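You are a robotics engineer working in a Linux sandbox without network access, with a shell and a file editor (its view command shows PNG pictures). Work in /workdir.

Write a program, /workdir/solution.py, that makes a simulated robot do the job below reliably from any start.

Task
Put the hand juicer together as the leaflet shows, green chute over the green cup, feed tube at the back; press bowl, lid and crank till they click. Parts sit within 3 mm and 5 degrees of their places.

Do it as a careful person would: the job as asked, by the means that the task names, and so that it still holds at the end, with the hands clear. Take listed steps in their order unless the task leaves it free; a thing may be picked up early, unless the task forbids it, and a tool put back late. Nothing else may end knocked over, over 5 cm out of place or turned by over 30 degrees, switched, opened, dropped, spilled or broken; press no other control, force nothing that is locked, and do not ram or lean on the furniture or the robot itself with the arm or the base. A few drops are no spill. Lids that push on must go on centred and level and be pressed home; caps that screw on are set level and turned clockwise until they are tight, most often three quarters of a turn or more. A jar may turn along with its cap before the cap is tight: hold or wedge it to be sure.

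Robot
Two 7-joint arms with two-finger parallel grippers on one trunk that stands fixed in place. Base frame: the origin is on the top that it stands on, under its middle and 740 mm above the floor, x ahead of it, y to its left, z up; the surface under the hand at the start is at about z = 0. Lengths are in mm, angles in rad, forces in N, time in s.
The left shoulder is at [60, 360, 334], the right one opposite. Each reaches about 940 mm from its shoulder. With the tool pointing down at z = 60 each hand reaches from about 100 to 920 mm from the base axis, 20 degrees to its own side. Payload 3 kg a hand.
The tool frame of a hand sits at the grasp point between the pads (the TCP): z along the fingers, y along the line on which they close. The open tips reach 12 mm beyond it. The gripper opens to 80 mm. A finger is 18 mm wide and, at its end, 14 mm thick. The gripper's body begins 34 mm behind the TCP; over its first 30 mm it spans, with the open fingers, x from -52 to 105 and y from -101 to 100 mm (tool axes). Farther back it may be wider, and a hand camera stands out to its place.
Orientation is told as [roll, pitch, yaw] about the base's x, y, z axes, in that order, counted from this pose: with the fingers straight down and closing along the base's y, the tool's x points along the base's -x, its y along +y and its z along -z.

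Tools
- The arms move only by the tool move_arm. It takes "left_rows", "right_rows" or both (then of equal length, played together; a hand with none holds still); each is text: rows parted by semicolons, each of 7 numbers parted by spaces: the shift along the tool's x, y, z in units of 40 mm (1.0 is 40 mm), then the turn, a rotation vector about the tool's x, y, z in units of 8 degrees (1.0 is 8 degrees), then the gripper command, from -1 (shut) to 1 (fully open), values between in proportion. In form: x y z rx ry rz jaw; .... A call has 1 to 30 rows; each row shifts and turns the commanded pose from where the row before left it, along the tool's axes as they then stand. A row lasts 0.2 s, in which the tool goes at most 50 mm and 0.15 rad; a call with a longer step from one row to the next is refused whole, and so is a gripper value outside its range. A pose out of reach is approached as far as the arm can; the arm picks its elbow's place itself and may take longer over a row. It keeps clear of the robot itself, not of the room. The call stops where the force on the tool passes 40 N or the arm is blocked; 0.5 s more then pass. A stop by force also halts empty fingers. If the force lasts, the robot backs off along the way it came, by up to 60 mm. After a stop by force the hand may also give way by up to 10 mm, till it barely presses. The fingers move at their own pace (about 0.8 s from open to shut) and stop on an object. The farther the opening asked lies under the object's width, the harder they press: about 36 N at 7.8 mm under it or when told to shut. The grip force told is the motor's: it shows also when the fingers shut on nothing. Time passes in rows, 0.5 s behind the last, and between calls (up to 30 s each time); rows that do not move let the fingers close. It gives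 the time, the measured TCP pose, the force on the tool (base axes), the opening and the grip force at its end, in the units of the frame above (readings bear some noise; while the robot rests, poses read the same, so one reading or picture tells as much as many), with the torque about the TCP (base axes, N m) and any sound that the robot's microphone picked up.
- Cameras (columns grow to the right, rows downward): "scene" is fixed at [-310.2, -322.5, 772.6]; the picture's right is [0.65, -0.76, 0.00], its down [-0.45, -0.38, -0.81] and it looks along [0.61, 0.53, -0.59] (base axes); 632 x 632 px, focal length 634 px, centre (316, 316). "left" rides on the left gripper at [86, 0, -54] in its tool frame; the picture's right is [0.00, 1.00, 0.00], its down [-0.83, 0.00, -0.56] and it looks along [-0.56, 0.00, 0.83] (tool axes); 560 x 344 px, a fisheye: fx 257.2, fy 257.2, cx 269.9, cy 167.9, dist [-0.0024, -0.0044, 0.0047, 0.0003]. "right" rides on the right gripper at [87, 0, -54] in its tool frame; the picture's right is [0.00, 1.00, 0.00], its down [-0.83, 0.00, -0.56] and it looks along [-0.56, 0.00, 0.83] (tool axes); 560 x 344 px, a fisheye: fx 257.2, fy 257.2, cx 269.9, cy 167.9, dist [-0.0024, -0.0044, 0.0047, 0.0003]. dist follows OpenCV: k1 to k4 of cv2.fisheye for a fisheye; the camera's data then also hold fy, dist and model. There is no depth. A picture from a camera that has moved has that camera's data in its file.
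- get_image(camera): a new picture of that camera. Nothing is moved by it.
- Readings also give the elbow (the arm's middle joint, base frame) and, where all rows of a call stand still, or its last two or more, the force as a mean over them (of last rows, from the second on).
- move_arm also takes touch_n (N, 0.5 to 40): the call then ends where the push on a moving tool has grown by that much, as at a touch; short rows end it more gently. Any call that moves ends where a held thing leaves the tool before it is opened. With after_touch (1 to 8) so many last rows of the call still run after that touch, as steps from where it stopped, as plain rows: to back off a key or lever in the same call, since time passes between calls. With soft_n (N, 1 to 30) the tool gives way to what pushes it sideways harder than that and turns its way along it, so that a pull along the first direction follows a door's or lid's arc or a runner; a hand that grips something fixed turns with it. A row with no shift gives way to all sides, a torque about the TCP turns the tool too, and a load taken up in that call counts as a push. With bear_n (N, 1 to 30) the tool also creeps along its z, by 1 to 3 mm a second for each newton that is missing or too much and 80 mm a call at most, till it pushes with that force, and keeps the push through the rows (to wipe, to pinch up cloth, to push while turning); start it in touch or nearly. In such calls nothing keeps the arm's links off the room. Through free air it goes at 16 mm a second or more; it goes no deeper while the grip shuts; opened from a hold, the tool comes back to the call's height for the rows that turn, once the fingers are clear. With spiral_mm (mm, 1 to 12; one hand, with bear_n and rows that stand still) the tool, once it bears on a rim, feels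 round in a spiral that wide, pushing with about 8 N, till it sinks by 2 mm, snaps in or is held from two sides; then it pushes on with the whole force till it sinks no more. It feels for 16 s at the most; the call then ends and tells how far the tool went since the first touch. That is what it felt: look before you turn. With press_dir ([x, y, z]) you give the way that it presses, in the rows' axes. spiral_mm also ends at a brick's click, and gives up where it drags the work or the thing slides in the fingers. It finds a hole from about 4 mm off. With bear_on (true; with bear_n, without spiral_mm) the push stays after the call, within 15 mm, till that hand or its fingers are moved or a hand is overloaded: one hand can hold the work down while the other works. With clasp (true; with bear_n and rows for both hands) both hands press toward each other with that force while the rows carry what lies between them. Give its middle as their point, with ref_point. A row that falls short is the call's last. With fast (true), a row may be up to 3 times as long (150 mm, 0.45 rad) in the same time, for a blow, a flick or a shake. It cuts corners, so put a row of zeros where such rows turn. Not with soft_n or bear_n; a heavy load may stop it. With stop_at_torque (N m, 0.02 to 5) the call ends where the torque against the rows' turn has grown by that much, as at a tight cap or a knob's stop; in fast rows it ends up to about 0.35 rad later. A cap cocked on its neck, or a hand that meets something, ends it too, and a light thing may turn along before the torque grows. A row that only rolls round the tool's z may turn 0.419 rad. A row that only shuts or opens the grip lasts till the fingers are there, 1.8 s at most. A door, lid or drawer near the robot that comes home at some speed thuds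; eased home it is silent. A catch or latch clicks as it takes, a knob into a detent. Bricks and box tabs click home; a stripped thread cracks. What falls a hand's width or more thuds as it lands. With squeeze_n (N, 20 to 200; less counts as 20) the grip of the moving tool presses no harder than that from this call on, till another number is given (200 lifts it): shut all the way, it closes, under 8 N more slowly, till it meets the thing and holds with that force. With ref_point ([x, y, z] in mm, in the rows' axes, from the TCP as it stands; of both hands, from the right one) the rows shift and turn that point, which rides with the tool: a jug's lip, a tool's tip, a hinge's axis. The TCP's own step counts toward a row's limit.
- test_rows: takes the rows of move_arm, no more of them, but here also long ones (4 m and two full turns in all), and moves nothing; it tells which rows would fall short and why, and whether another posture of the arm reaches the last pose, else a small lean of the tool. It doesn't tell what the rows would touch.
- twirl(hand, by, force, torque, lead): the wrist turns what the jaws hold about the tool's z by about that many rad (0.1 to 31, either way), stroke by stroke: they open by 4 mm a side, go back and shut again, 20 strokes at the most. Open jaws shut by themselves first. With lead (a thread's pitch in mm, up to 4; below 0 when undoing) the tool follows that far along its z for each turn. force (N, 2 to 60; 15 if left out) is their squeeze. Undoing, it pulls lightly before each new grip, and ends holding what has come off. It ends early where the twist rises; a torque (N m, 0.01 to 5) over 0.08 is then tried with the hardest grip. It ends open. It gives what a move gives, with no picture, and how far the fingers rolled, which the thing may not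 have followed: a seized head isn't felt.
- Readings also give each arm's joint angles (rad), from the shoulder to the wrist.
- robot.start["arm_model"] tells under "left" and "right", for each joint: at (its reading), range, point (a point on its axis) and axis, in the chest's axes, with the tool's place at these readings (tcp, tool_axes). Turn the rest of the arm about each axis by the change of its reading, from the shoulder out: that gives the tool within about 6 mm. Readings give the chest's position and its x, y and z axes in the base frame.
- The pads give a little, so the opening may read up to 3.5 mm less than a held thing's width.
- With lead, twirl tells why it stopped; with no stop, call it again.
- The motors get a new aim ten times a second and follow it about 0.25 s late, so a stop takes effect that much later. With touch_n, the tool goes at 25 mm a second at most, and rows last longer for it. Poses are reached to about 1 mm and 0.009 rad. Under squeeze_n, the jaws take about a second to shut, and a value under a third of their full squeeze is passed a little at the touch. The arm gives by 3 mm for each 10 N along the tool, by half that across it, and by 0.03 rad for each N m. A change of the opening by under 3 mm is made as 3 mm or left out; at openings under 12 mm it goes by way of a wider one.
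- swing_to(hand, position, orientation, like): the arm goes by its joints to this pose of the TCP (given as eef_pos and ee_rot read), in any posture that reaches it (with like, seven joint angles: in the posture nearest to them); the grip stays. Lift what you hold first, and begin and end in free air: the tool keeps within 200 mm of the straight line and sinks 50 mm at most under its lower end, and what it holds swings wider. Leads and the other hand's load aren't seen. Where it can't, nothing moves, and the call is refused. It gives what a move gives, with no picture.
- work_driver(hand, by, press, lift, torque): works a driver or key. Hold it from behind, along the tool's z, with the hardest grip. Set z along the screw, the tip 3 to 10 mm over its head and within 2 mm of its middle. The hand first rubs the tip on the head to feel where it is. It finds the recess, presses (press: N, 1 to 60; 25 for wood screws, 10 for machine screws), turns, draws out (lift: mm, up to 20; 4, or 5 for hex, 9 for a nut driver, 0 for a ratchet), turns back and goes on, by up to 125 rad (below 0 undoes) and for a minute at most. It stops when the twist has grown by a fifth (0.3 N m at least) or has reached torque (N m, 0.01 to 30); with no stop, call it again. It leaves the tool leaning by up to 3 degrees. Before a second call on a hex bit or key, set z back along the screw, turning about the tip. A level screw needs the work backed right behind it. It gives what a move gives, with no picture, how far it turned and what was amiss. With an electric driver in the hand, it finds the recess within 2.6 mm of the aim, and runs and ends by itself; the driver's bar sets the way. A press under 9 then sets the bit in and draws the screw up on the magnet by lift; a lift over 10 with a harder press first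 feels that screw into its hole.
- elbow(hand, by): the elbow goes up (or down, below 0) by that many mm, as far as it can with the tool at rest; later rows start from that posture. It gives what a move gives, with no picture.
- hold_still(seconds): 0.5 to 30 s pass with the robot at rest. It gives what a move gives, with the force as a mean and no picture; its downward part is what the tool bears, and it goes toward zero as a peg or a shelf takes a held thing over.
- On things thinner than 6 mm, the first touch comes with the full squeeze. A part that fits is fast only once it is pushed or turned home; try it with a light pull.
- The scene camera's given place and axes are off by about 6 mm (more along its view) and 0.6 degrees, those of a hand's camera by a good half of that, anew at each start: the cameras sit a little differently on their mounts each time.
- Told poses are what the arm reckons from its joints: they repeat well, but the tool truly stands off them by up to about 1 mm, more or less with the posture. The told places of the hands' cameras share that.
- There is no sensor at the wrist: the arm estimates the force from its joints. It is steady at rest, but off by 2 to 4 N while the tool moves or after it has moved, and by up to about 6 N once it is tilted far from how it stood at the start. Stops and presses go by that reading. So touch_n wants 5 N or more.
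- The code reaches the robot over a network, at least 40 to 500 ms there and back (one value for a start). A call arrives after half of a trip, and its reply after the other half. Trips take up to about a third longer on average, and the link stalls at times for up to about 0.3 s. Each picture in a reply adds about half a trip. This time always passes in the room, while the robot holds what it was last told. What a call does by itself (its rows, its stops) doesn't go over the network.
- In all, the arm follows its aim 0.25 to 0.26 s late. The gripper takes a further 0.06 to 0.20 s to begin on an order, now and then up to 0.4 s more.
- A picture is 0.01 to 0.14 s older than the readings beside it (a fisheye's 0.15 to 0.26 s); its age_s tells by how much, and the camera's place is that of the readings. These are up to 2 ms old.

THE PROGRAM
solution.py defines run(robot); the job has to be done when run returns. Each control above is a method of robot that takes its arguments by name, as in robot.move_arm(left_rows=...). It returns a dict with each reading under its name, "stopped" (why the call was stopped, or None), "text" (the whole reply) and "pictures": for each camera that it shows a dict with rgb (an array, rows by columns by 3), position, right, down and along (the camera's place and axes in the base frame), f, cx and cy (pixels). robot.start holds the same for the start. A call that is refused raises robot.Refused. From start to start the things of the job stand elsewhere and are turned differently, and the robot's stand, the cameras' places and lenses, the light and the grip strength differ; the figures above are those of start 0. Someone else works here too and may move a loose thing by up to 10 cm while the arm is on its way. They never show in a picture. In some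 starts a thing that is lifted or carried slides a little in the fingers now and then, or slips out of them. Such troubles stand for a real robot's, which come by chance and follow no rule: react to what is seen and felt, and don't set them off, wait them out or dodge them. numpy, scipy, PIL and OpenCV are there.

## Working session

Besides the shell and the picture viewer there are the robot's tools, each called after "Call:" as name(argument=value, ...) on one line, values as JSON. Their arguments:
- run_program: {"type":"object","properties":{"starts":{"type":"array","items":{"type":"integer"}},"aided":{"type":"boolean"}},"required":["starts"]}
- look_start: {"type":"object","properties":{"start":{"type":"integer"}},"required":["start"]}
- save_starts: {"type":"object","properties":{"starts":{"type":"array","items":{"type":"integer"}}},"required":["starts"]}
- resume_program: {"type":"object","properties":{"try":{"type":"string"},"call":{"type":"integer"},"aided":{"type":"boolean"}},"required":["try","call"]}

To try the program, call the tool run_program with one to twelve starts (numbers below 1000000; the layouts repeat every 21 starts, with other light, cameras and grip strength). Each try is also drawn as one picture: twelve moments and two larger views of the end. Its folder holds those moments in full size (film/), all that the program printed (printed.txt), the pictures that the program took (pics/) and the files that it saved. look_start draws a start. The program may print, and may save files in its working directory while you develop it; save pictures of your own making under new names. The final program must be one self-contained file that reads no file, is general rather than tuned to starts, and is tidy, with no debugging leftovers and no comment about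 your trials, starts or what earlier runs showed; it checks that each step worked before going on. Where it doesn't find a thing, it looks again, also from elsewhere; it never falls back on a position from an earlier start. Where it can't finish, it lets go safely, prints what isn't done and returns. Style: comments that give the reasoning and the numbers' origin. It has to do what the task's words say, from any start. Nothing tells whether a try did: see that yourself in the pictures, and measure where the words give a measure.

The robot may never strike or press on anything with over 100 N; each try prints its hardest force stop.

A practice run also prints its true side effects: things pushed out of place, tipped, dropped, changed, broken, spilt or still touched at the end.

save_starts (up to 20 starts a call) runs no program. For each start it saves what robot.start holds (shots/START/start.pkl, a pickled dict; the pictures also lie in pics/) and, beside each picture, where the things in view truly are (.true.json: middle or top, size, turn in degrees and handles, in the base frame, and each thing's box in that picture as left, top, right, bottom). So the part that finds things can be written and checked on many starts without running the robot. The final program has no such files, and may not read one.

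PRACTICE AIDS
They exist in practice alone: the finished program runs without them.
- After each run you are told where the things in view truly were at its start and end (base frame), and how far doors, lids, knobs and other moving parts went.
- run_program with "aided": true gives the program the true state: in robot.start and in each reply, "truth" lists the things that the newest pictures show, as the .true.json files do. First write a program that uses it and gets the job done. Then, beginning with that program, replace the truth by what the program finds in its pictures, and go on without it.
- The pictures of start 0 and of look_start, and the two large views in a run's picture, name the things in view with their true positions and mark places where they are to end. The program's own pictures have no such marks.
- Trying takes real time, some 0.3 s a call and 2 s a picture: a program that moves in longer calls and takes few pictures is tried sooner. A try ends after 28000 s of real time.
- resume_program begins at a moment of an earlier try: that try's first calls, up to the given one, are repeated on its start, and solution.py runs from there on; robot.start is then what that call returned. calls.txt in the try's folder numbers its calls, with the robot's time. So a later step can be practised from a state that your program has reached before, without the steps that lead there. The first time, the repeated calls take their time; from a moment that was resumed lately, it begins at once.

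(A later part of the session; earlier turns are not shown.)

View /workdir/tmp/o.png

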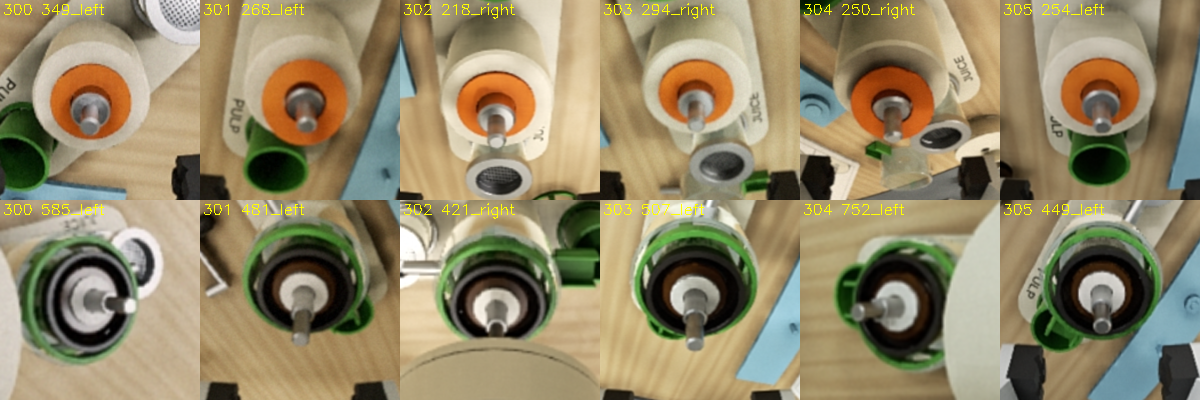

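Call:
run_program(starts=[306,307,308,309,310,311])

```text
start 306: the program ran to its end; ended at 883 s after 606 calls; force stops 0; side effects: none; picture: runs/057_start306/film.png
truly, at the start (base frame, mm): juicer stand middle [369.0, 132.0, 58.0], turned -90.0 degrees; clear juice cup middle [351.0, -101.0, 26.0], turned -136.0 degrees; green pulp cup middle [353.0, -188.0, 26.0], turned -88.0 degrees; pip sieve middle [118.0, 130.0, 9.0], turned -7.0 degrees; orange sealing ring middle [478.0, 115.0, 20.0], turned -90.0 degrees; green wiper cage middle [249.0, 5.0, 26.0], turned 18.0 degrees; steel strainer middle [191.0, 248.0, 31.0], turned 74.0 degrees; brown auger middle [170.0, -149.0, 48.0], turned -135.0 degrees; white thrust washer middle [478.0, 40.0, 20.0], turned -90.0 degrees; green pusher middle [561.0, -200.0, 16.0], turned -160.0 degrees; juicing bowl middle [478.0, 298.0, 23.0], turned -90.0 degrees; juicer lid middle [316.0, 345.0, 26.0], turned -92.0 degrees; crank middle [471.0, -156.0, 16.0], turned -8.0 degrees; leaflet middle [642.0, 75.0, 133.0], turned -90.0 degrees; black cartridge middle [441.0, 510.0, 44.0], turned -90.0 degrees; swan-neck spout middle [426.0, 588.0, 79.0], turned -90.0 degrees
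truly, at the end (base frame, mm): juicer stand middle [369.0, 132.0, 58.0], turned -90.0 degrees; clear juice cup middle [369.0, 218.0, 38.0], turned -106.0 degrees; green pulp cup middle [369.0, 47.0, 38.0], turned -178.0 degrees; pip sieve middle [369.0, 218.0, 63.0], turned 53.0 degrees; green wiper cage middle [369.0, 131.0, 116.0], turned -57.0 degrees; steel strainer middle [369.0, 132.0, 121.0], turned 44.0 degrees; brown auger middle [369.0, 132.0, 146.0], turned -105.0 degrees; green pusher middle [396.0, 132.0, 176.0], turned -70.0 degrees; juicing bowl middle [369.0, 131.0, 109.0], turned -90.0 degrees; juicer lid middle [369.0, 132.0, 152.0], turned -90.0 degrees; crank middle [369.0, 91.0, 204.0], turned -90.0 degrees; leaflet middle [642.0, -550.0, 133.0], turned -90.0 degrees; large white ring middle [458.0, -342.0, 20.0], turned -90.0 degrees; small white ring middle [393.0, -342.0, 20.0], turned -90.0 degrees
Trying again, as the crank didn't pass to the other hand.
Trying again, as the crank lies otherwise than it seemed.

start 307: the program ran to its end; ended at 804 s after 586 calls; force stops 0; side effects: none; picture: runs/057_start307/film.png
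truly, at the start (base frame, mm): juicer stand middle [236.0, 132.0, 58.0], turned 6.0 degrees; clear juice cup middle [330.0, -162.0, 26.0], turned -108.0 degrees; green pulp cup middle [499.0, -175.0, 26.0], turned -169.0 degrees; pip sieve middle [160.0, -121.0, 9.0], turned -89.0 degrees; orange sealing ring middle [483.0, 141.0, 20.0], turned -90.0 degrees; green wiper cage middle [210.0, 292.0, 26.0], turned -10.0 degrees; steel strainer middle [397.0, -18.0, 31.0], turned 0.0 degrees; brown auger middle [223.0, 18.0, 48.0], turned 2.0 degrees; white thrust washer middle [483.0, 66.0, 20.0], turned -90.0 degrees; green pusher middle [49.0, -141.0, 16.0], turned -153.0 degrees; juicing bowl middle [488.0, 283.0, 23.0], turned -86.0 degrees; juicer lid middle [342.0, 316.0, 26.0], turned -63.0 degrees; crank middle [524.0, -2.0, 17.0], turned 96.0 degrees; leaflet middle [647.0, 101.0, 133.0], turned -90.0 degrees; large white ring middle [458.0, -278.0, 20.0], turned -90.0 degrees; large white ring middle [458.0, -342.0, 20.0], turned -90.0 degrees
truly, at the end (base frame, mm): juicer stand middle [236.0, 132.0, 58.0], turned 6.0 degrees; clear juice cup middle [150.0, 123.0, 38.0], turned -177.0 degrees; green pulp cup middle [322.0, 141.0, 38.0], turned -88.0 degrees; pip sieve middle [150.0, 123.0, 63.0], turned -113.0 degrees; green wiper cage middle [236.0, 132.0, 116.0], turned -168.0 degrees; steel strainer middle [236.0, 131.0, 121.0], turned 7.0 degrees; brown auger middle [237.0, 132.0, 146.0], turned 67.0 degrees; green pusher middle [233.0, 158.0, 176.0], turned 168.0 degrees; juicing bowl middle [238.0, 132.0, 109.0], turned 6.0 degrees; juicer lid middle [236.0, 132.0, 152.0], turned 7.0 degrees; crank middle [277.0, 135.0, 204.0], turned 5.0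 degrees; leaflet middle [642.0, -550.0, 133.0], turned -90.0 degrees; large white ring middle [458.0, -342.0, 20.0], turned -90.0 degrees; small white ring middle [393.0, -342.0, 20.0], turned -90.0 degrees
Trying again, as the pusher doesn't seem to sit in its place.

start 308: the program ran to its end; ended at 898 s after 564 calls; force stops 0; side effects: none; picture: runs/057_start308/film.png
truly, at the start (base frame, mm): juicer stand middle [349.0, 104.0, 58.0], turned -90.0 degrees; clear juice cup middle [308.0, -110.0, 26.0], turned -173.0 degrees; green pulp cup middle [286.0, -201.0, 26.0], turned -87.0 degrees; pip sieve middle [150.0, -65.0, 9.0], turned 128.0 degrees; orange sealing ring middle [476.0, 134.0, 20.0], turned -88.0 degrees; green wiper cage middle [357.0, 305.0, 26.0], turned 103.0 degrees; steel strainer middle [197.0, 285.0, 31.0], turned -78.0 degrees; brown auger middle [168.0, 89.0, 48.0], turned -34.0 degrees; white thrust washer middle [478.0, 59.0, 20.0], turned -88.0 degrees; green pusher middle [250.0, 74.0, 16.0], turned -3.0 degrees; juicing bowl middle [469.0, 291.0, 23.0], turned -95.0 degrees; juicer lid middle [354.0, 415.0, 26.0], turned 2.0 degrees; crank middle [456.0, -194.0, 9.0], turned 148.0 degrees; leaflet middle [632.0, 72.0, 133.0], turned -90.0 degrees; black cartridge middle [441.0, 510.0, 44.0], turned -90.0 degrees; blue draining board middle [480.0, 19.0, 14.0], turned -88.0 degrees
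truly, at the end (base frame, mm): juicer stand middle [349.0, 104.0, 58.0], turned -90.0 degrees; clear juice cup middle [350.0, 190.0, 38.0], turned -173.0 degrees; green pulp cup middle [348.0, 19.0, 38.0], turned 167.0 degrees; pip sieve middle [349.0, 190.0, 63.0], turned 83.0 degrees; green wiper cage middle [348.0, 103.0, 116.0], turned 88.0 degrees; steel strainer middle [348.0, 104.0, 121.0], turned 11.0 degrees; brown auger middle [349.0, 104.0, 146.0], turned 11.0 degrees; green pusher middle [376.0, 105.0, 176.0], turned 177.0 degrees; juicing bowl middle [349.0, 102.0, 109.0], turned -90.0 degrees; juicer lid middle [349.0, 104.0, 152.0], turned -90.0 degrees; crank middle [349.0, 63.0, 204.0], turned -90.0 degrees; leaflet middle [642.0, -550.0, 133.0], turned -90.0 degrees; large white ring middle [458.0, -342.0, 20.0], turned -90.0 degrees; small white ring middle [393.0, -342.0, 20.0], turned -90.0 degrees

start 309: the program ran to its end; ended at 1379 s after 1001 calls; force stops 0; side effects: none; picture: runs/057_start309/film.png
truly, at the start (base frame, mm): juicer stand middle [347.0, 74.0, 58.0], turned -92.0 degrees; clear juice cup middle [295.0, -121.0, 26.0], turned -97.0 degrees; green pulp cup middle [377.0, -180.0, 26.0], turned -91.0 degrees; pip sieve middle [564.0, -255.0, 9.0], turned 53.0 degrees; orange sealing ring middle [470.0, 123.0, 20.0], turned -89.0 degrees; green wiper cage middle [292.0, 275.0, 26.0], turned 97.0 degrees; steel strainer middle [146.0, 240.0, 31.0], turned -85.0 degrees; brown auger middle [273.0, -196.0, 48.0], turned 44.0 degrees; white thrust washer middle [472.0, 48.0, 20.0], turned -89.0 degrees; green pusher middle [385.0, -95.0, 16.0], turned -136.0 degrees; juicing bowl middle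 [429.0, 321.0, 23.0], turned 51.0 degrees; juicer lid middle [132.0, 7.0, 26.0], turned 40.0 degrees; crank middle [473.0, -64.0, 39.0], turned -89.0 degrees; large white ring middle [458.0, -278.0, 20.0], turned -90.0 degrees; large white ring middle [458.0, -342.0, 20.0], turned -90.0 degrees; small white ring middle [393.0, -278.0, 20.0], turned -90.0 degrees
truly, at the end (base frame, mm): juicer stand middle [347.0, 74.0, 58.0], turned -92.0 degrees; clear juice cup middle [349.0, 160.0, 38.0], turned -83.0 degrees; green pulp cup middle [345.0, -11.0, 38.0], turned -137.0 degrees; pip sieve middle [349.0, 160.0, 63.0], turned 94.0 degrees; green wiper cage middle [347.0, 75.0, 116.0], turned 80.0 degrees; steel strainer middle [347.0, 74.0, 121.0], turned 19.0 degrees; brown auger middle [347.0, 74.0, 146.0], turned 151.0 degrees; green pusher middle [374.0, 73.0, 176.0], turned 88.0 degrees; juicing bowl middle [347.0, 72.0, 109.0], turned -92.0 degrees; juicer lid middle [347.0, 74.0, 152.0], turned -92.0 degrees; crank middle [344.0, 33.0, 204.0], turned -93.0 degrees; leaflet middle [642.0, -550.0, 133.0], turned -90.0 degrees; large white ring middle [458.0, -342.0, 20.0], turned -90.0 degrees; small white ring middle [393.0, -342.0, 20.0], turned -90.0 degrees; blue valve middle [325.0, -342.0, 41.0], turned -90.0 degrees
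Trying again, as the auger has slipped out.
Trying again, as the crank has slipped out.
Trying again, as there is no way to take the crank.
Trying again, as the crank has moved.
Trying again, as there is no way to take the crank.
Trying again, as there is no way to take the crank.
Trying again, as the hand didn't get down to the crank.
Trying again, as the hand didn't get down to the crank.
Trying again, as the hand didn't get down to the crank.
Trying again, as the hand didn't get down to the crank.
Trying again, as the hand didn't get down to the crank.
Trying again, as the hand didn't get down to the crank.
Trying again, as the hand didn't get down to the crank.
Trying again, as the hand didn't get down to the crank.

start 310: the program ran to its end; ended at 700 s after 573 calls; force stops 0; side effects: none; picture: runs/057_start310/film.png
truly, at the start (base frame, mm): juicer stand middle [282.0, 30.0, 58.0], turned 8.0 degrees; clear juice cup middle [282.0, -94.0, 26.0], turned -85.0 degrees; green pulp cup middle [383.0, -184.0, 26.0], turned -86.0 degrees; pip sieve middle [161.0, -175.0, 9.0], turned -82.0 degrees; orange sealing ring middle [481.0, 50.0, 20.0], turned -93.0 degrees; green wiper cage middle [308.0, 378.0, 26.0], turned 80.0 degrees; steel strainer middle [133.0, 186.0, 31.0], turned 113.0 degrees; brown auger middle [104.0, -63.0, 48.0], turned -128.0 degrees; white thrust washer middle [477.0, -24.0, 20.0], turned -93.0 degrees; green pusher middle [595.0, -252.0, 16.0], turned -167.0 degrees; juicing bowl middle [479.0, 312.0, 23.0], turned -89.0 degrees; juicer lid middle [344.0, 186.0, 26.0], turned -147.0 degrees; crank middle [470.0, -135.0, 39.0], turned -93.0 degrees; leaflet middle [636.0, 50.0, 133.0], turned -90.0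 degrees; large white ring middle [458.0, -342.0, 20.0], turned -90.0 degrees; large white ring middle [458.0, -278.0, 20.0], turned -90.0 degrees
truly, at the end (base frame, mm): juicer stand middle [282.0, 30.0, 58.0], turned 8.0 degrees; clear juice cup middle [196.0, 19.0, 38.0], turned -107.0 degrees; green pulp cup middle [367.0, 43.0, 38.0], turned -22.0 degrees; pip sieve middle [195.0, 19.0, 63.0], turned -44.0 degrees; green wiper cage middle [282.0, 30.0, 116.0], turned 164.0 degrees; steel strainer middle [281.0, 31.0, 121.0], turned -164.0 degrees; brown auger middle [282.0, 30.0, 146.0], turned -151.0 degrees; white thrust washer middle [282.0, 30.0, 150.0], turned -155.0 degrees; green pusher middle [278.0, 57.0, 176.0], turned -118.0 degrees; juicing bowl middle [284.0, 31.0, 109.0], turned 8.0 degrees; juicer lid middle [282.0, 30.0, 152.0], turned 9.0 degrees; crank middle [323.0, 35.0, 204.0], turned 7.0 degrees; leaflet middle [642.0, -550.0, 133.0], turned -90.0 degrees; large white ring middle [458.0, -342.0, 20.0], turned -90.0 degrees; small white ring middle [393.0, -342.0, 20.0], turned -90.0 degrees; blue valve middle [325.0, -342.0, 41.0], turned -90.0 degrees
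Trying again, as the green cup has moved.
Trying again, as there is no way to take the pusher.

start 311: the program ran to its end; ended at 873 s after 677 calls; force stops 2, the hardest at 40 N; side effects: none; picture: runs/057_start311/film.png
truly, at the start (base frame, mm): juicer stand middle [347.0, 112.0, 58.0], turned -95.0 degrees; clear juice cup middle [360.0, -80.0, 26.0], turned -150.0 degrees; green pulp cup middle [189.0, -140.0, 26.0], turned 8.0 degrees; pip sieve middle [183.0, -53.0, 9.0], turned 71.0 degrees; orange sealing ring middle [478.0, 115.0, 20.0], turned -90.0 degrees; green wiper cage middle [207.0, 322.0, 26.0], turned -128.0 degrees; steel strainer middle [212.0, 139.0, 31.0], turned 169.0 degrees; brown auger middle [191.0, 52.0, 48.0], turned -148.0 degrees; white thrust washer middle [478.0, 40.0, 20.0], turned -90.0 degrees; green pusher middle [544.0, -194.0, 16.0], turned -68.0 degrees; juicing bowl middle [605.0, 359.0, 23.0], turned -7.0 degrees; juicer lid middle [348.0, 341.0, 26.0], turned -78.0 degrees; crank middle [376.0, -189.0, 9.0], turned 34.0 degrees; large white ring middle [458.0, -278.0, 20.0], turned -90.0 degrees; small white ring middle [393.0, -278.0, 20.0], turned -90.0 degrees; large white ring middle [458.0, -342.0, 20.0], turned -90.0 degrees
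truly, at the end (base frame, mm): juicer stand middle [347.0, 112.0, 58.0], turned -95.0 degrees; clear juice cup middle [354.0, 198.0, 38.0], turned 28.0 degrees; green pulp cup middle [339.0, 26.0, 38.0], turned 33.0 degrees; pip sieve middle [354.0, 198.0, 63.0], turned 51.0 degrees; green wiper cage middle [347.0, 113.0, 116.0], turned -93.0 degrees; steel strainer middle [347.0, 112.0, 121.0], turned 103.0 degrees; brown auger middle [347.0, 112.0, 146.0], turned 28.0 degrees; green pusher middle [374.0, 111.0, 176.0], turned 17.0 degrees; juicing bowl middle [347.0, 110.0, 109.0], turned -94.0 degrees; juicer lid middle [347.0, 112.0, 152.0], turned -95.0 degrees; crank middle [342.0, 71.0, 204.0], turned -97.0 degrees; leaflet middle [642.0, -550.0, 133.0], turned -90.0 degrees; large white ring middle [458.0, -342.0, 20.0], turned -90.0 degrees; small white ring middle [393.0, -342.0, 20.0], turned -90.0 degrees; blue valve middle [325.0, -342.0, 41.0], turned -90.0 degrees
Trying again, as the auger doesn't go down into its place.
```

```bash
cd /workdir && python3 tmp/hid.py 57:306:369:132 57:307:236:132 57:308:349:104 57:309:347:74 57:310:282:30 57:311:347:112 && cp tmp/o.png tmp/o1.png && python3 - <<'E'
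import glob,cv2,numpy as np
ims=[]
for d in sorted(glob.glob('/workdir/runs/05[67]_start*')):
    f=sorted(glob.glob(d+'/film/*.png'))[-1]; im=cv2.resize(cv2.imread(f),(330,330),interpolation=cv2.INTER_AREA); ims.append(cv2.putText(im,d[-3:],(4,18),0,0.6,(0,255,255),2))
cv2.imwrite('/workdir/tmp/o2.png',np.vstack([np.hstack(ims[i:i+4]) for i in (0,4,8)]))
E
```

```text
(no output)
```

View /workdir/tmp/o1.png

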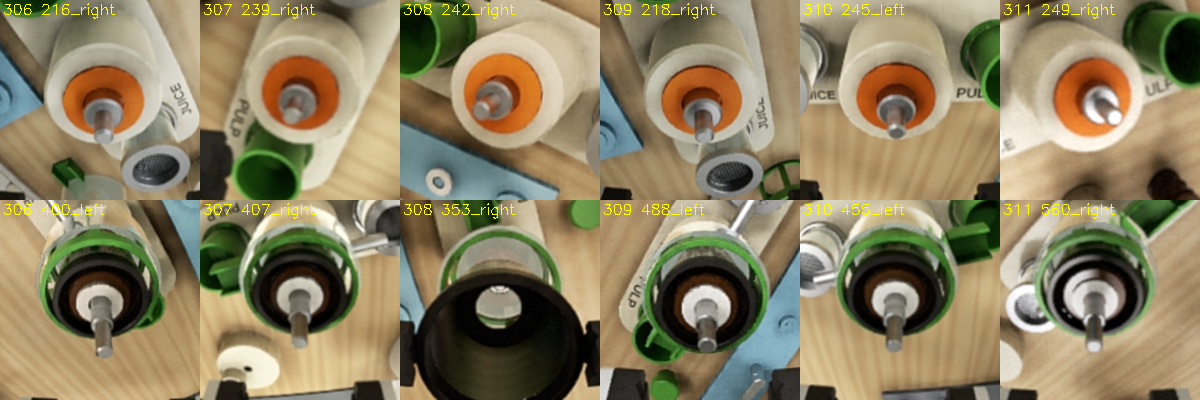

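View /workdir/tmp/o2.png

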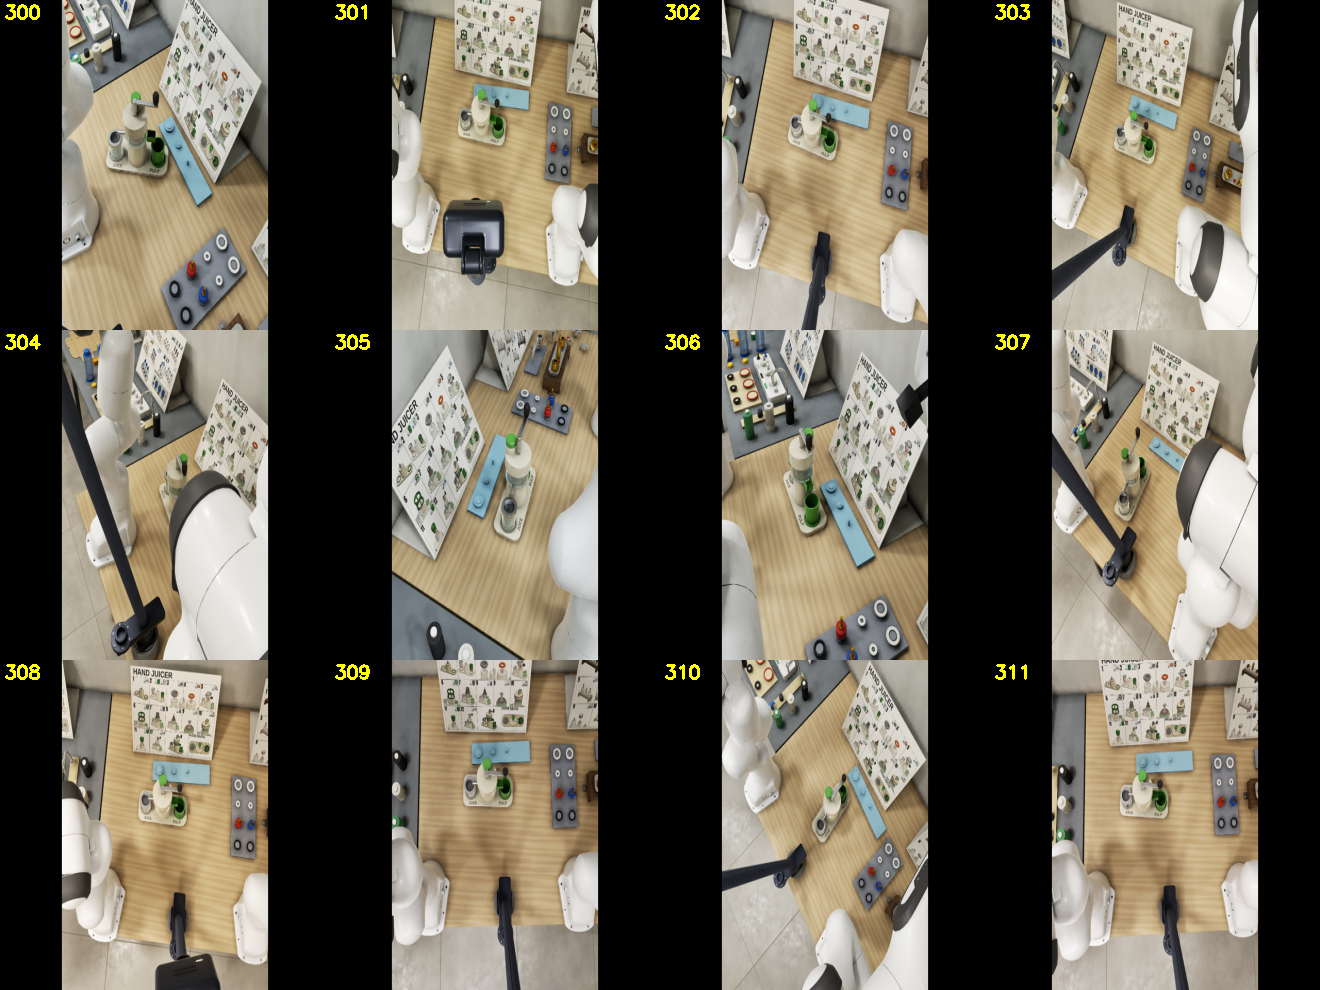

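```bash
cd /workdir && python3 - <<'E'
import glob,cv2,json,numpy as np
def pics(d): return [f for f in sorted(glob.glob('/workdir/runs/%s/pics/*.png'%d),key=lambda f:int(f.split('/')[-1].split('_')[0])) if 'scene' not in f]
def sheet(fs,out,n=5,k=0.47):
    ims=[cv2.putText(cv2.resize(cv2.imread(f),None,fx=k,fy=k,interpolation=cv2.INTER_AREA),f.split('start')[1][:3]+' '+f.split('/')[-1][:-4],(3,13),0,0.45,(0,255,255),1) for f in fs]
    ims+=[ims[0]*0]*(-len(ims)%n); cv2.imwrite(out,np.vstack([np.hstack(ims[i:i+n]) for i in range(0,len(ims),n)]))
num=lambda f:int(f.split('/')[-1].split('_')[0])
a=[f for f in pics('057_start308') if 400<num(f)<445][-5:]
b=[f for f in pics('057_start311') if 385<num(f)<525]
print(len(b)); sheet(a+b[:30],'/workdir/tmp/o1.png')
c=[f for f in pics('057_start309') if 575<num(f)<960]; print(len(c)); sheet(c[:40],'/workdir/tmp/o2.png')
E
```

```text
22
58
```

View /workdir/tmp/o1.png

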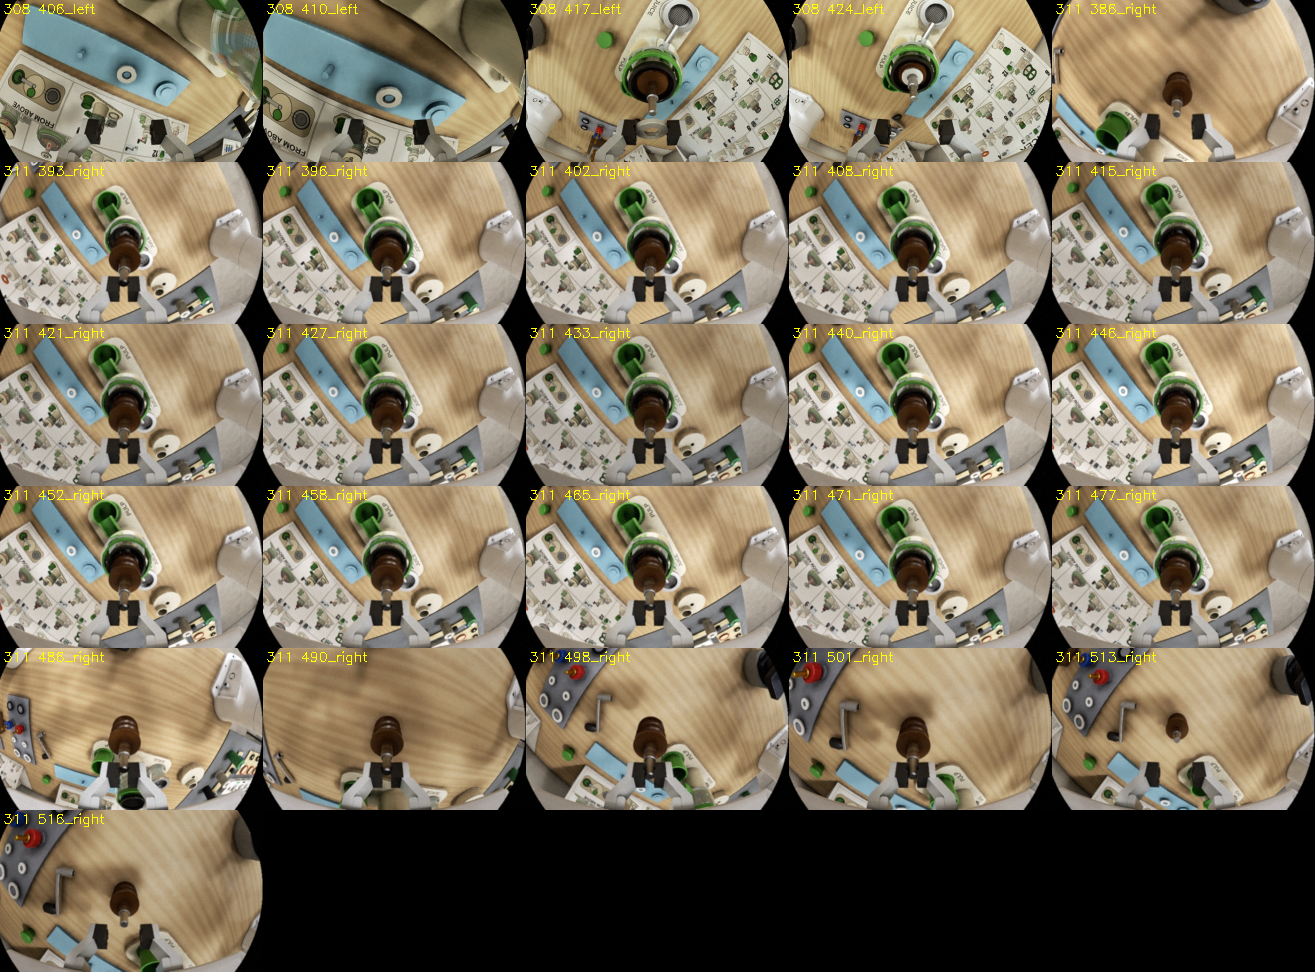

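View /workdir/tmp/o2.png

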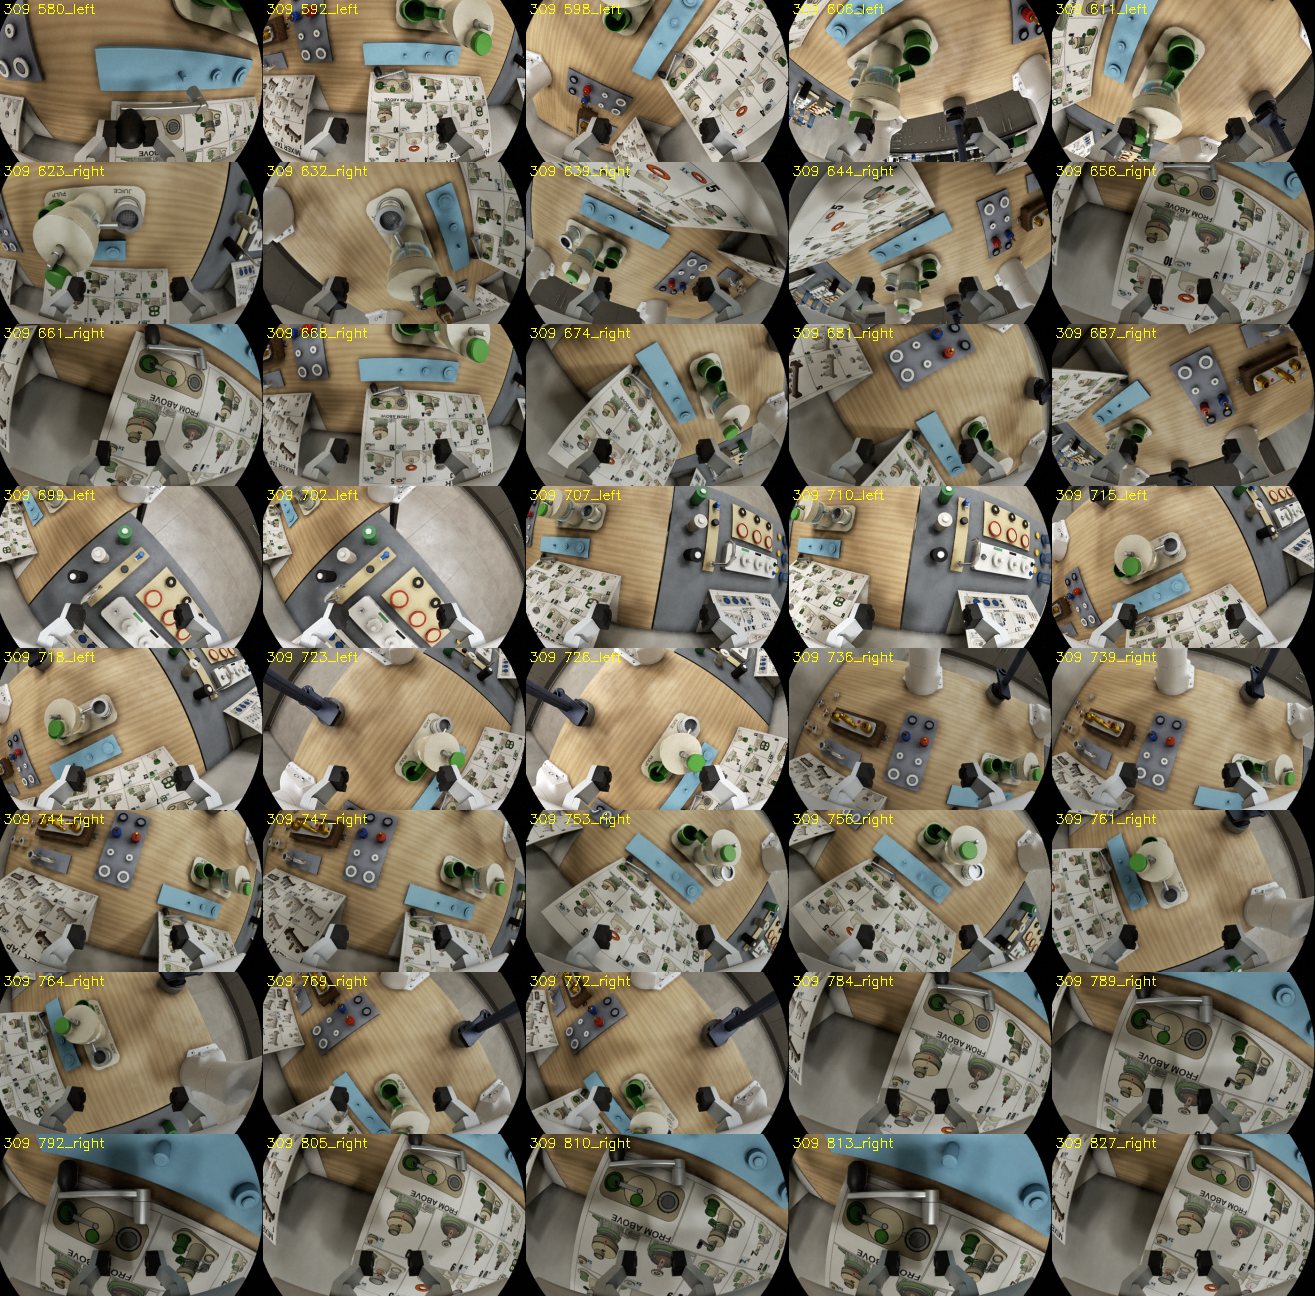

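Call:
run_program(starts=[312,313,314,315,316])

```text
start 312: the program ran to its end; ended at 825 s after 590 calls; force stops 0; side effects: none; picture: runs/058_start312/film.png
truly, at the start (base frame, mm): juicer stand middle [336.0, 68.0, 58.0], turned -89.0 degrees; clear juice cup middle [243.0, -129.0, 26.0], turned -56.0 degrees; green pulp cup middle [356.0, -200.0, 26.0], turned -93.0 degrees; pip sieve middle [391.0, -118.0, 9.0], turned 16.0 degrees; orange sealing ring middle [478.0, 115.0, 20.0], turned -90.0 degrees; green wiper cage middle [182.0, 287.0, 26.0], turned 68.0 degrees; steel strainer middle [139.0, 159.0, 31.0], turned 147.0 degrees; brown auger middle [216.0, -37.0, 48.0], turned 128.0 degrees; white thrust washer middle [478.0, 40.0, 20.0], turned -90.0 degrees; green pusher middle [456.0, -207.0, 16.0], turned -77.0 degrees; juicing bowl middle [464.0, 247.0, 23.0], turned -87.0 degrees; juicer lid middle [342.0, 283.0, 26.0], turned 115.0 degrees; crank middle [478.0, -43.0, 25.0], turned -13.0 degrees; large white ring middle [458.0, -342.0, 20.0], turned -90.0 degrees; leaflet middle [642.0, -550.0, 133.0], turned -90.0 degrees; large white ring middle [458.0, -278.0, 20.0], turned -90.0 degrees
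truly, at the end (base frame, mm): juicer stand middle [336.0, 68.0, 58.0], turned -89.0 degrees; clear juice cup middle [334.0, 153.0, 38.0], turned -57.0 degrees; green pulp cup middle [337.0, -18.0, 38.0], turned -166.0 degrees; pip sieve middle [333.0, 153.0, 63.0], turned -73.0 degrees; green wiper cage middle [336.0, 68.0, 116.0], turned 135.0 degrees; steel strainer middle [336.0, 68.0, 121.0], turned 159.0 degrees; brown auger middle [336.0, 68.0, 146.0], turned 23.0 degrees; white thrust washer middle [335.0, 67.0, 150.0], turned 167.0 degrees; green pusher middle [362.0, 69.0, 176.0], turned 14.0 degrees; juicing bowl middle [336.0, 66.0, 109.0], turned -89.0 degrees; juicer lid middle [336.0, 68.0, 152.0], turned -89.0 degrees; crank middle [336.0, 27.0, 204.0], turned -90.0 degrees; leaflet middle [642.0, -550.0, 133.0], turned -90.0 degrees; large white ring middle [458.0, -342.0, 20.0], turned -90.0 degrees; small white ring middle [393.0, -342.0, 20.0], turned -90.0 degrees
Trying again, as the grip on the green cup failed.
Trying again, as the green cup has moved.

start 313: the program ran to its end; ended at 782 s after 563 calls; force stops 0; side effects: none; picture: runs/058_start313/film.png
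truly, at the start (base frame, mm): juicer stand middle [358.0, 202.0, 58.0], turned -90.0 degrees; clear juice cup middle [382.0, -11.0, 26.0], turned -83.0 degrees; green pulp cup middle [368.0, -202.0, 26.0], turned -90.0 degrees; pip sieve middle [214.0, 17.0, 9.0], turned -3.0 degrees; orange sealing ring middle [470.0, 133.0, 20.0], turned -88.0 degrees; green wiper cage middle [176.0, 131.0, 26.0], turned -9.0 degrees; steel strainer middle [285.0, 412.0, 31.0], turned 128.0 degrees; brown auger middle [321.0, -133.0, 48.0], turned 25.0 degrees; white thrust washer middle [472.0, 58.0, 20.0], turned -88.0 degrees; green pusher middle [274.0, -61.0, 16.0], turned 59.0 degrees; juicing bowl middle [478.0, 298.0, 23.0], turned -90.0 degrees; juicer lid middle [219.0, 296.0, 26.0], turned -12.0 degrees; crank middle [157.0, -106.0, 9.0], turned 144.0 degrees; leaflet middle [641.0, 107.0, 133.0], turned -93.0 degrees; swan-neck spout middle [426.0, 588.0, 79.0], turned -90.0 degrees; blue draining board middle [473.0, 18.0, 14.0], turned -88.0 degrees
truly, at the end (base frame, mm): juicer stand middle [358.0, 202.0, 58.0], turned -90.0 degrees; clear juice cup middle [359.0, 288.0, 38.0], turned 82.0 degrees; green pulp cup middle [358.0, 114.0, 38.0], turned 150.0 degrees; pip sieve middle [359.0, 289.0, 63.0], turned -34.0 degrees; green wiper cage middle [359.0, 200.0, 116.0], turned -24.0 degrees; steel strainer middle [359.0, 201.0, 121.0], turned 132.0 degrees; green pusher middle [385.0, 201.0, 178.0], turned 14.0 degrees; juicing bowl middle [358.0, 200.0, 109.0], turned -90.0 degrees; juicer lid middle [359.0, 202.0, 154.0], turned -92.0 degrees; crank middle [359.0, 160.0, 204.0], turned -90.0 degrees; leaflet middle [642.0, -550.0, 133.0], turned -90.0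 degrees; large white ring middle [458.0, -342.0, 20.0], turned -90.0 degrees; small white ring middle [393.0, -342.0, 20.0], turned -90.0 degrees
Trying again, as the strainer isn't where it was.
Trying again, as the lid doesn't seem to sit in its place.

start 314: the program ran to its end; ended at 789 s after 566 calls; force stops 0; side effects: none; picture: runs/058_start314/film.png
truly, at the start (base frame, mm): juicer stand middle [298.0, 135.0, 58.0], turned -6.0 degrees; clear juice cup middle [364.0, -85.0, 26.0], turned 86.0 degrees; green pulp cup middle [345.0, -183.0, 26.0], turned -91.0 degrees; pip sieve middle [161.0, -146.0, 9.0], turned -39.0 degrees; orange sealing ring middle [490.0, 143.0, 20.0], turned -93.0 degrees; green wiper cage middle [247.0, 276.0, 26.0], turned -99.0 degrees; steel strainer middle [311.0, 7.0, 31.0], turned -129.0 degrees; brown auger middle [288.0, -87.0, 48.0], turned 131.0 degrees; white thrust washer middle [486.0, 68.0, 20.0], turned -93.0 degrees; green pusher middle [548.0, -188.0, 16.0], turned 68.0 degrees; juicing bowl middle [478.0, 298.0, 23.0], turned -90.0 degrees; juicer lid middle [367.0, 275.0, 26.0], turned 74.0 degrees; crank middle [164.0, 4.0, 9.0], turned -171.0 degrees; leaflet middle [643.0, 128.0, 133.0], turned -89.0 degrees; blue draining board middle [485.0, 28.0, 14.0], turned -93.0 degrees; large white ring middle [458.0, -278.0, 20.0], turned -90.0 degrees
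truly, at the end (base frame, mm): juicer stand middle [298.0, 135.0, 58.0], turned -6.0 degrees; clear juice cup middle [212.0, 144.0, 38.0], turned -25.0 degrees; green pulp cup middle [384.0, 127.0, 38.0], turned -82.0 degrees; pip sieve middle [211.0, 143.0, 63.0], turned -78.0 degrees; green wiper cage middle [299.0, 134.0, 116.0], turned -59.0 degrees; steel strainer middle [299.0, 135.0, 121.0], turned -104.0 degrees; green pusher middle [301.0, 162.0, 176.0], turned 108.0 degrees; juicing bowl middle [300.0, 135.0, 109.0], turned -6.0 degrees; juicer lid middle [298.0, 135.0, 152.0], turned -6.0 degrees; crank middle [339.0, 132.0, 204.0], turned -4.0 degrees; leaflet middle [642.0, -550.0, 133.0], turned -90.0 degrees; large white ring middle [458.0, -342.0, 20.0], turned -90.0 degrees; small white ring middle [393.0, -342.0, 20.0], turned -90.0 degrees
Trying again, as the auger has slipped out.

start 315: the program ran to its end; ended at 755 s after 598 calls; force stops 0; side effects: none; picture: runs/058_start315/film.png
truly, at the start (base frame, mm): juicer stand middle [348.0, 175.0, 58.0], turned -90.0 degrees; clear juice cup middle [305.0, -2.0, 26.0], turned -87.0 degrees; green pulp cup middle [560.0, -84.0, 26.0], turned -16.0 degrees; pip sieve middle [117.0, 126.0, 9.0], turned 28.0 degrees; orange sealing ring middle [478.0, 215.0, 20.0], turned -90.0 degrees; green wiper cage middle [215.0, 345.0, 26.0], turned 159.0 degrees; steel strainer middle [148.0, 245.0, 31.0], turned 5.0 degrees; brown auger middle [204.0, 27.0, 48.0], turned 101.0 degrees; white thrust washer middle [478.0, 140.0, 20.0], turned -90.0 degrees; green pusher middle [361.0, -93.0, 16.0], turned -68.0 degrees; juicing bowl middle [523.0, 485.0, 23.0], turned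 -97.0 degrees; juicer lid middle [375.0, 440.0, 26.0], turned -115.0 degrees; crank middle [431.0, 99.0, 14.0], turned -70.0 degrees; leaflet middle [642.0, 175.0, 133.0], turned -90.0 degrees; blue draining board middle [478.0, 100.0, 14.0], turned -90.0 degrees; large white ring middle [458.0, -178.0, 20.0], turned -90.0 degrees
truly, at the end (base frame, mm): juicer stand middle [348.0, 175.0, 58.0], turned -90.0 degrees; clear juice cup middle [348.0, 261.0, 38.0], turned 33.0 degrees; green pulp cup middle [348.0, 90.0, 38.0], turned 89.0 degrees; pip sieve middle [348.0, 261.0, 63.0], turned 73.0 degrees; green wiper cage middle [347.0, 175.0, 116.0], turned -156.0 degrees; steel strainer middle [347.0, 175.0, 121.0], turned 96.0 degrees; brown auger middle [348.0, 175.0, 146.0], turned 145.0 degrees; green pusher middle [375.0, 175.0, 176.0], turned -159.0 degrees; juicing bowl middle [348.0, 173.0, 109.0], turned -90.0 degrees; juicer lid middle [348.0, 175.0, 152.0], turned -89.0 degrees; crank middle [347.0, 134.0, 204.0], turned -91.0 degrees; leaflet middle [642.0, -450.0, 133.0], turned -90.0 degrees; swivel spout middle [473.0, -489.0, 45.0], turned 180.0 degrees

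start 316: the program ran to its end; ended at 2280 s after 2109 calls; force stops 0; side effects: jc lid on the floor; picture: runs/058_start316/film.png
truly, at the start (base frame, mm): juicer stand middle [273.0, 116.0, 58.0], turned 5.0 degrees; clear juice cup middle [297.0, -68.0, 26.0], turned -98.0 degrees; green pulp cup middle [308.0, -177.0, 26.0], turned -107.0 degrees; pip sieve middle [118.0, -138.0, 9.0], turned -170.0 degrees; orange sealing ring middle [486.0, 62.0, 20.0], turned -90.0 degrees; green wiper cage middle [234.0, 330.0, 26.0], turned -65.0 degrees; steel strainer middle [346.0, 284.0, 31.0], turned 84.0 degrees; brown auger middle [391.0, -4.0, 48.0], turned 61.0 degrees; white thrust washer middle [485.0, -13.0, 20.0], turned -90.0 degrees; green pusher middle [194.0, -90.0, 16.0], turned -31.0 degrees; juicing bowl middle [468.0, 252.0, 23.0], turned -90.0 degrees; juicer lid middle [56.0, 169.0, 26.0], turned 71.0 degrees; crank middle [181.0, 2.0, 9.0], turned -2.0 degrees; swan-neck spout middle [426.0, 588.0, 79.0], turned -90.0 degrees; black cartridge middle [441.0, 510.0, 44.0], turned -90.0 degrees; white cartridge middle [341.0, 510.0, 44.0], turned -90.0 degrees
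truly, at the end (base frame, mm): juicer stand middle [273.0, 116.0, 58.0], turned 5.0 degrees; clear juice cup middle [187.0, 109.0, 38.0], turned -125.0 degrees; green pulp cup middle [359.0, 123.0, 38.0], turned 164.0 degrees; pip sieve middle [187.0, 109.0, 63.0], turned 180.0 degrees; green wiper cage middle [273.0, 115.0, 116.0], turned 130.0 degrees; steel strainer middle [274.0, 115.0, 121.0], turned 89.0 degrees; brown auger middle [273.0, 116.0, 146.0], turned 171.0 degrees; white thrust washer middle [273.0, 116.0, 150.0], turned 18.0 degrees; green pusher middle [194.0, -90.0, 16.0], turned -31.0 degrees; juicing bowl middle [275.0, 116.0, 109.0], turned 5.0 degrees; juicer lid middle [-1060.0, 1507.0, -694.0], turned -50.0 degrees; crank middle [393.0, 288.0, 21.0], turned 135.0 degrees; leaflet middle [642.0, -550.0, 133.0], turned -90.0 degrees; large white ring middle [458.0, -342.0, 20.0], turned -90.0 degrees; small white ring middle [393.0, -342.0, 20.0], turned -90.0 degrees; blue valve middle [325.0, -342.0, 41.0], turned -90.0 degrees
Trying again, as the clear cup has moved.
Trying again, as the green cup has slipped out.
Trying again, as the green cup lies otherwise than it seemed.
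Trying again, as the lid has slipped out.
Trying again, as there is no way to take the lid.
Trying again, as the lid isn't where it was.
Trying again, as the lid lies otherwise than it seemed.
Trying again, as there is no way to take the lid.
Trying again, as the left arm didn't get to [319. -83.  60.].
Trying again, as the left arm didn't get to [320. -83.  60.].
Trying again, as the left arm didn't get to [320. -83.  60.].
Trying again, as the left arm didn't get to [-86. 786. 460.].
Trying again, as the left arm didn't get to [319. -83.  60.].
Trying again, as the left arm didn't get to [320. -83.  59.].
Trying again, as the left arm didn't get to [-86. 786. 460.].
Trying again, as the left arm didn't get to [320. -83.  60.].
Trying again, as the lid has slipped out.
Stopped, as the lid has been tried too often. Not done: lid, pusher, crank.
```

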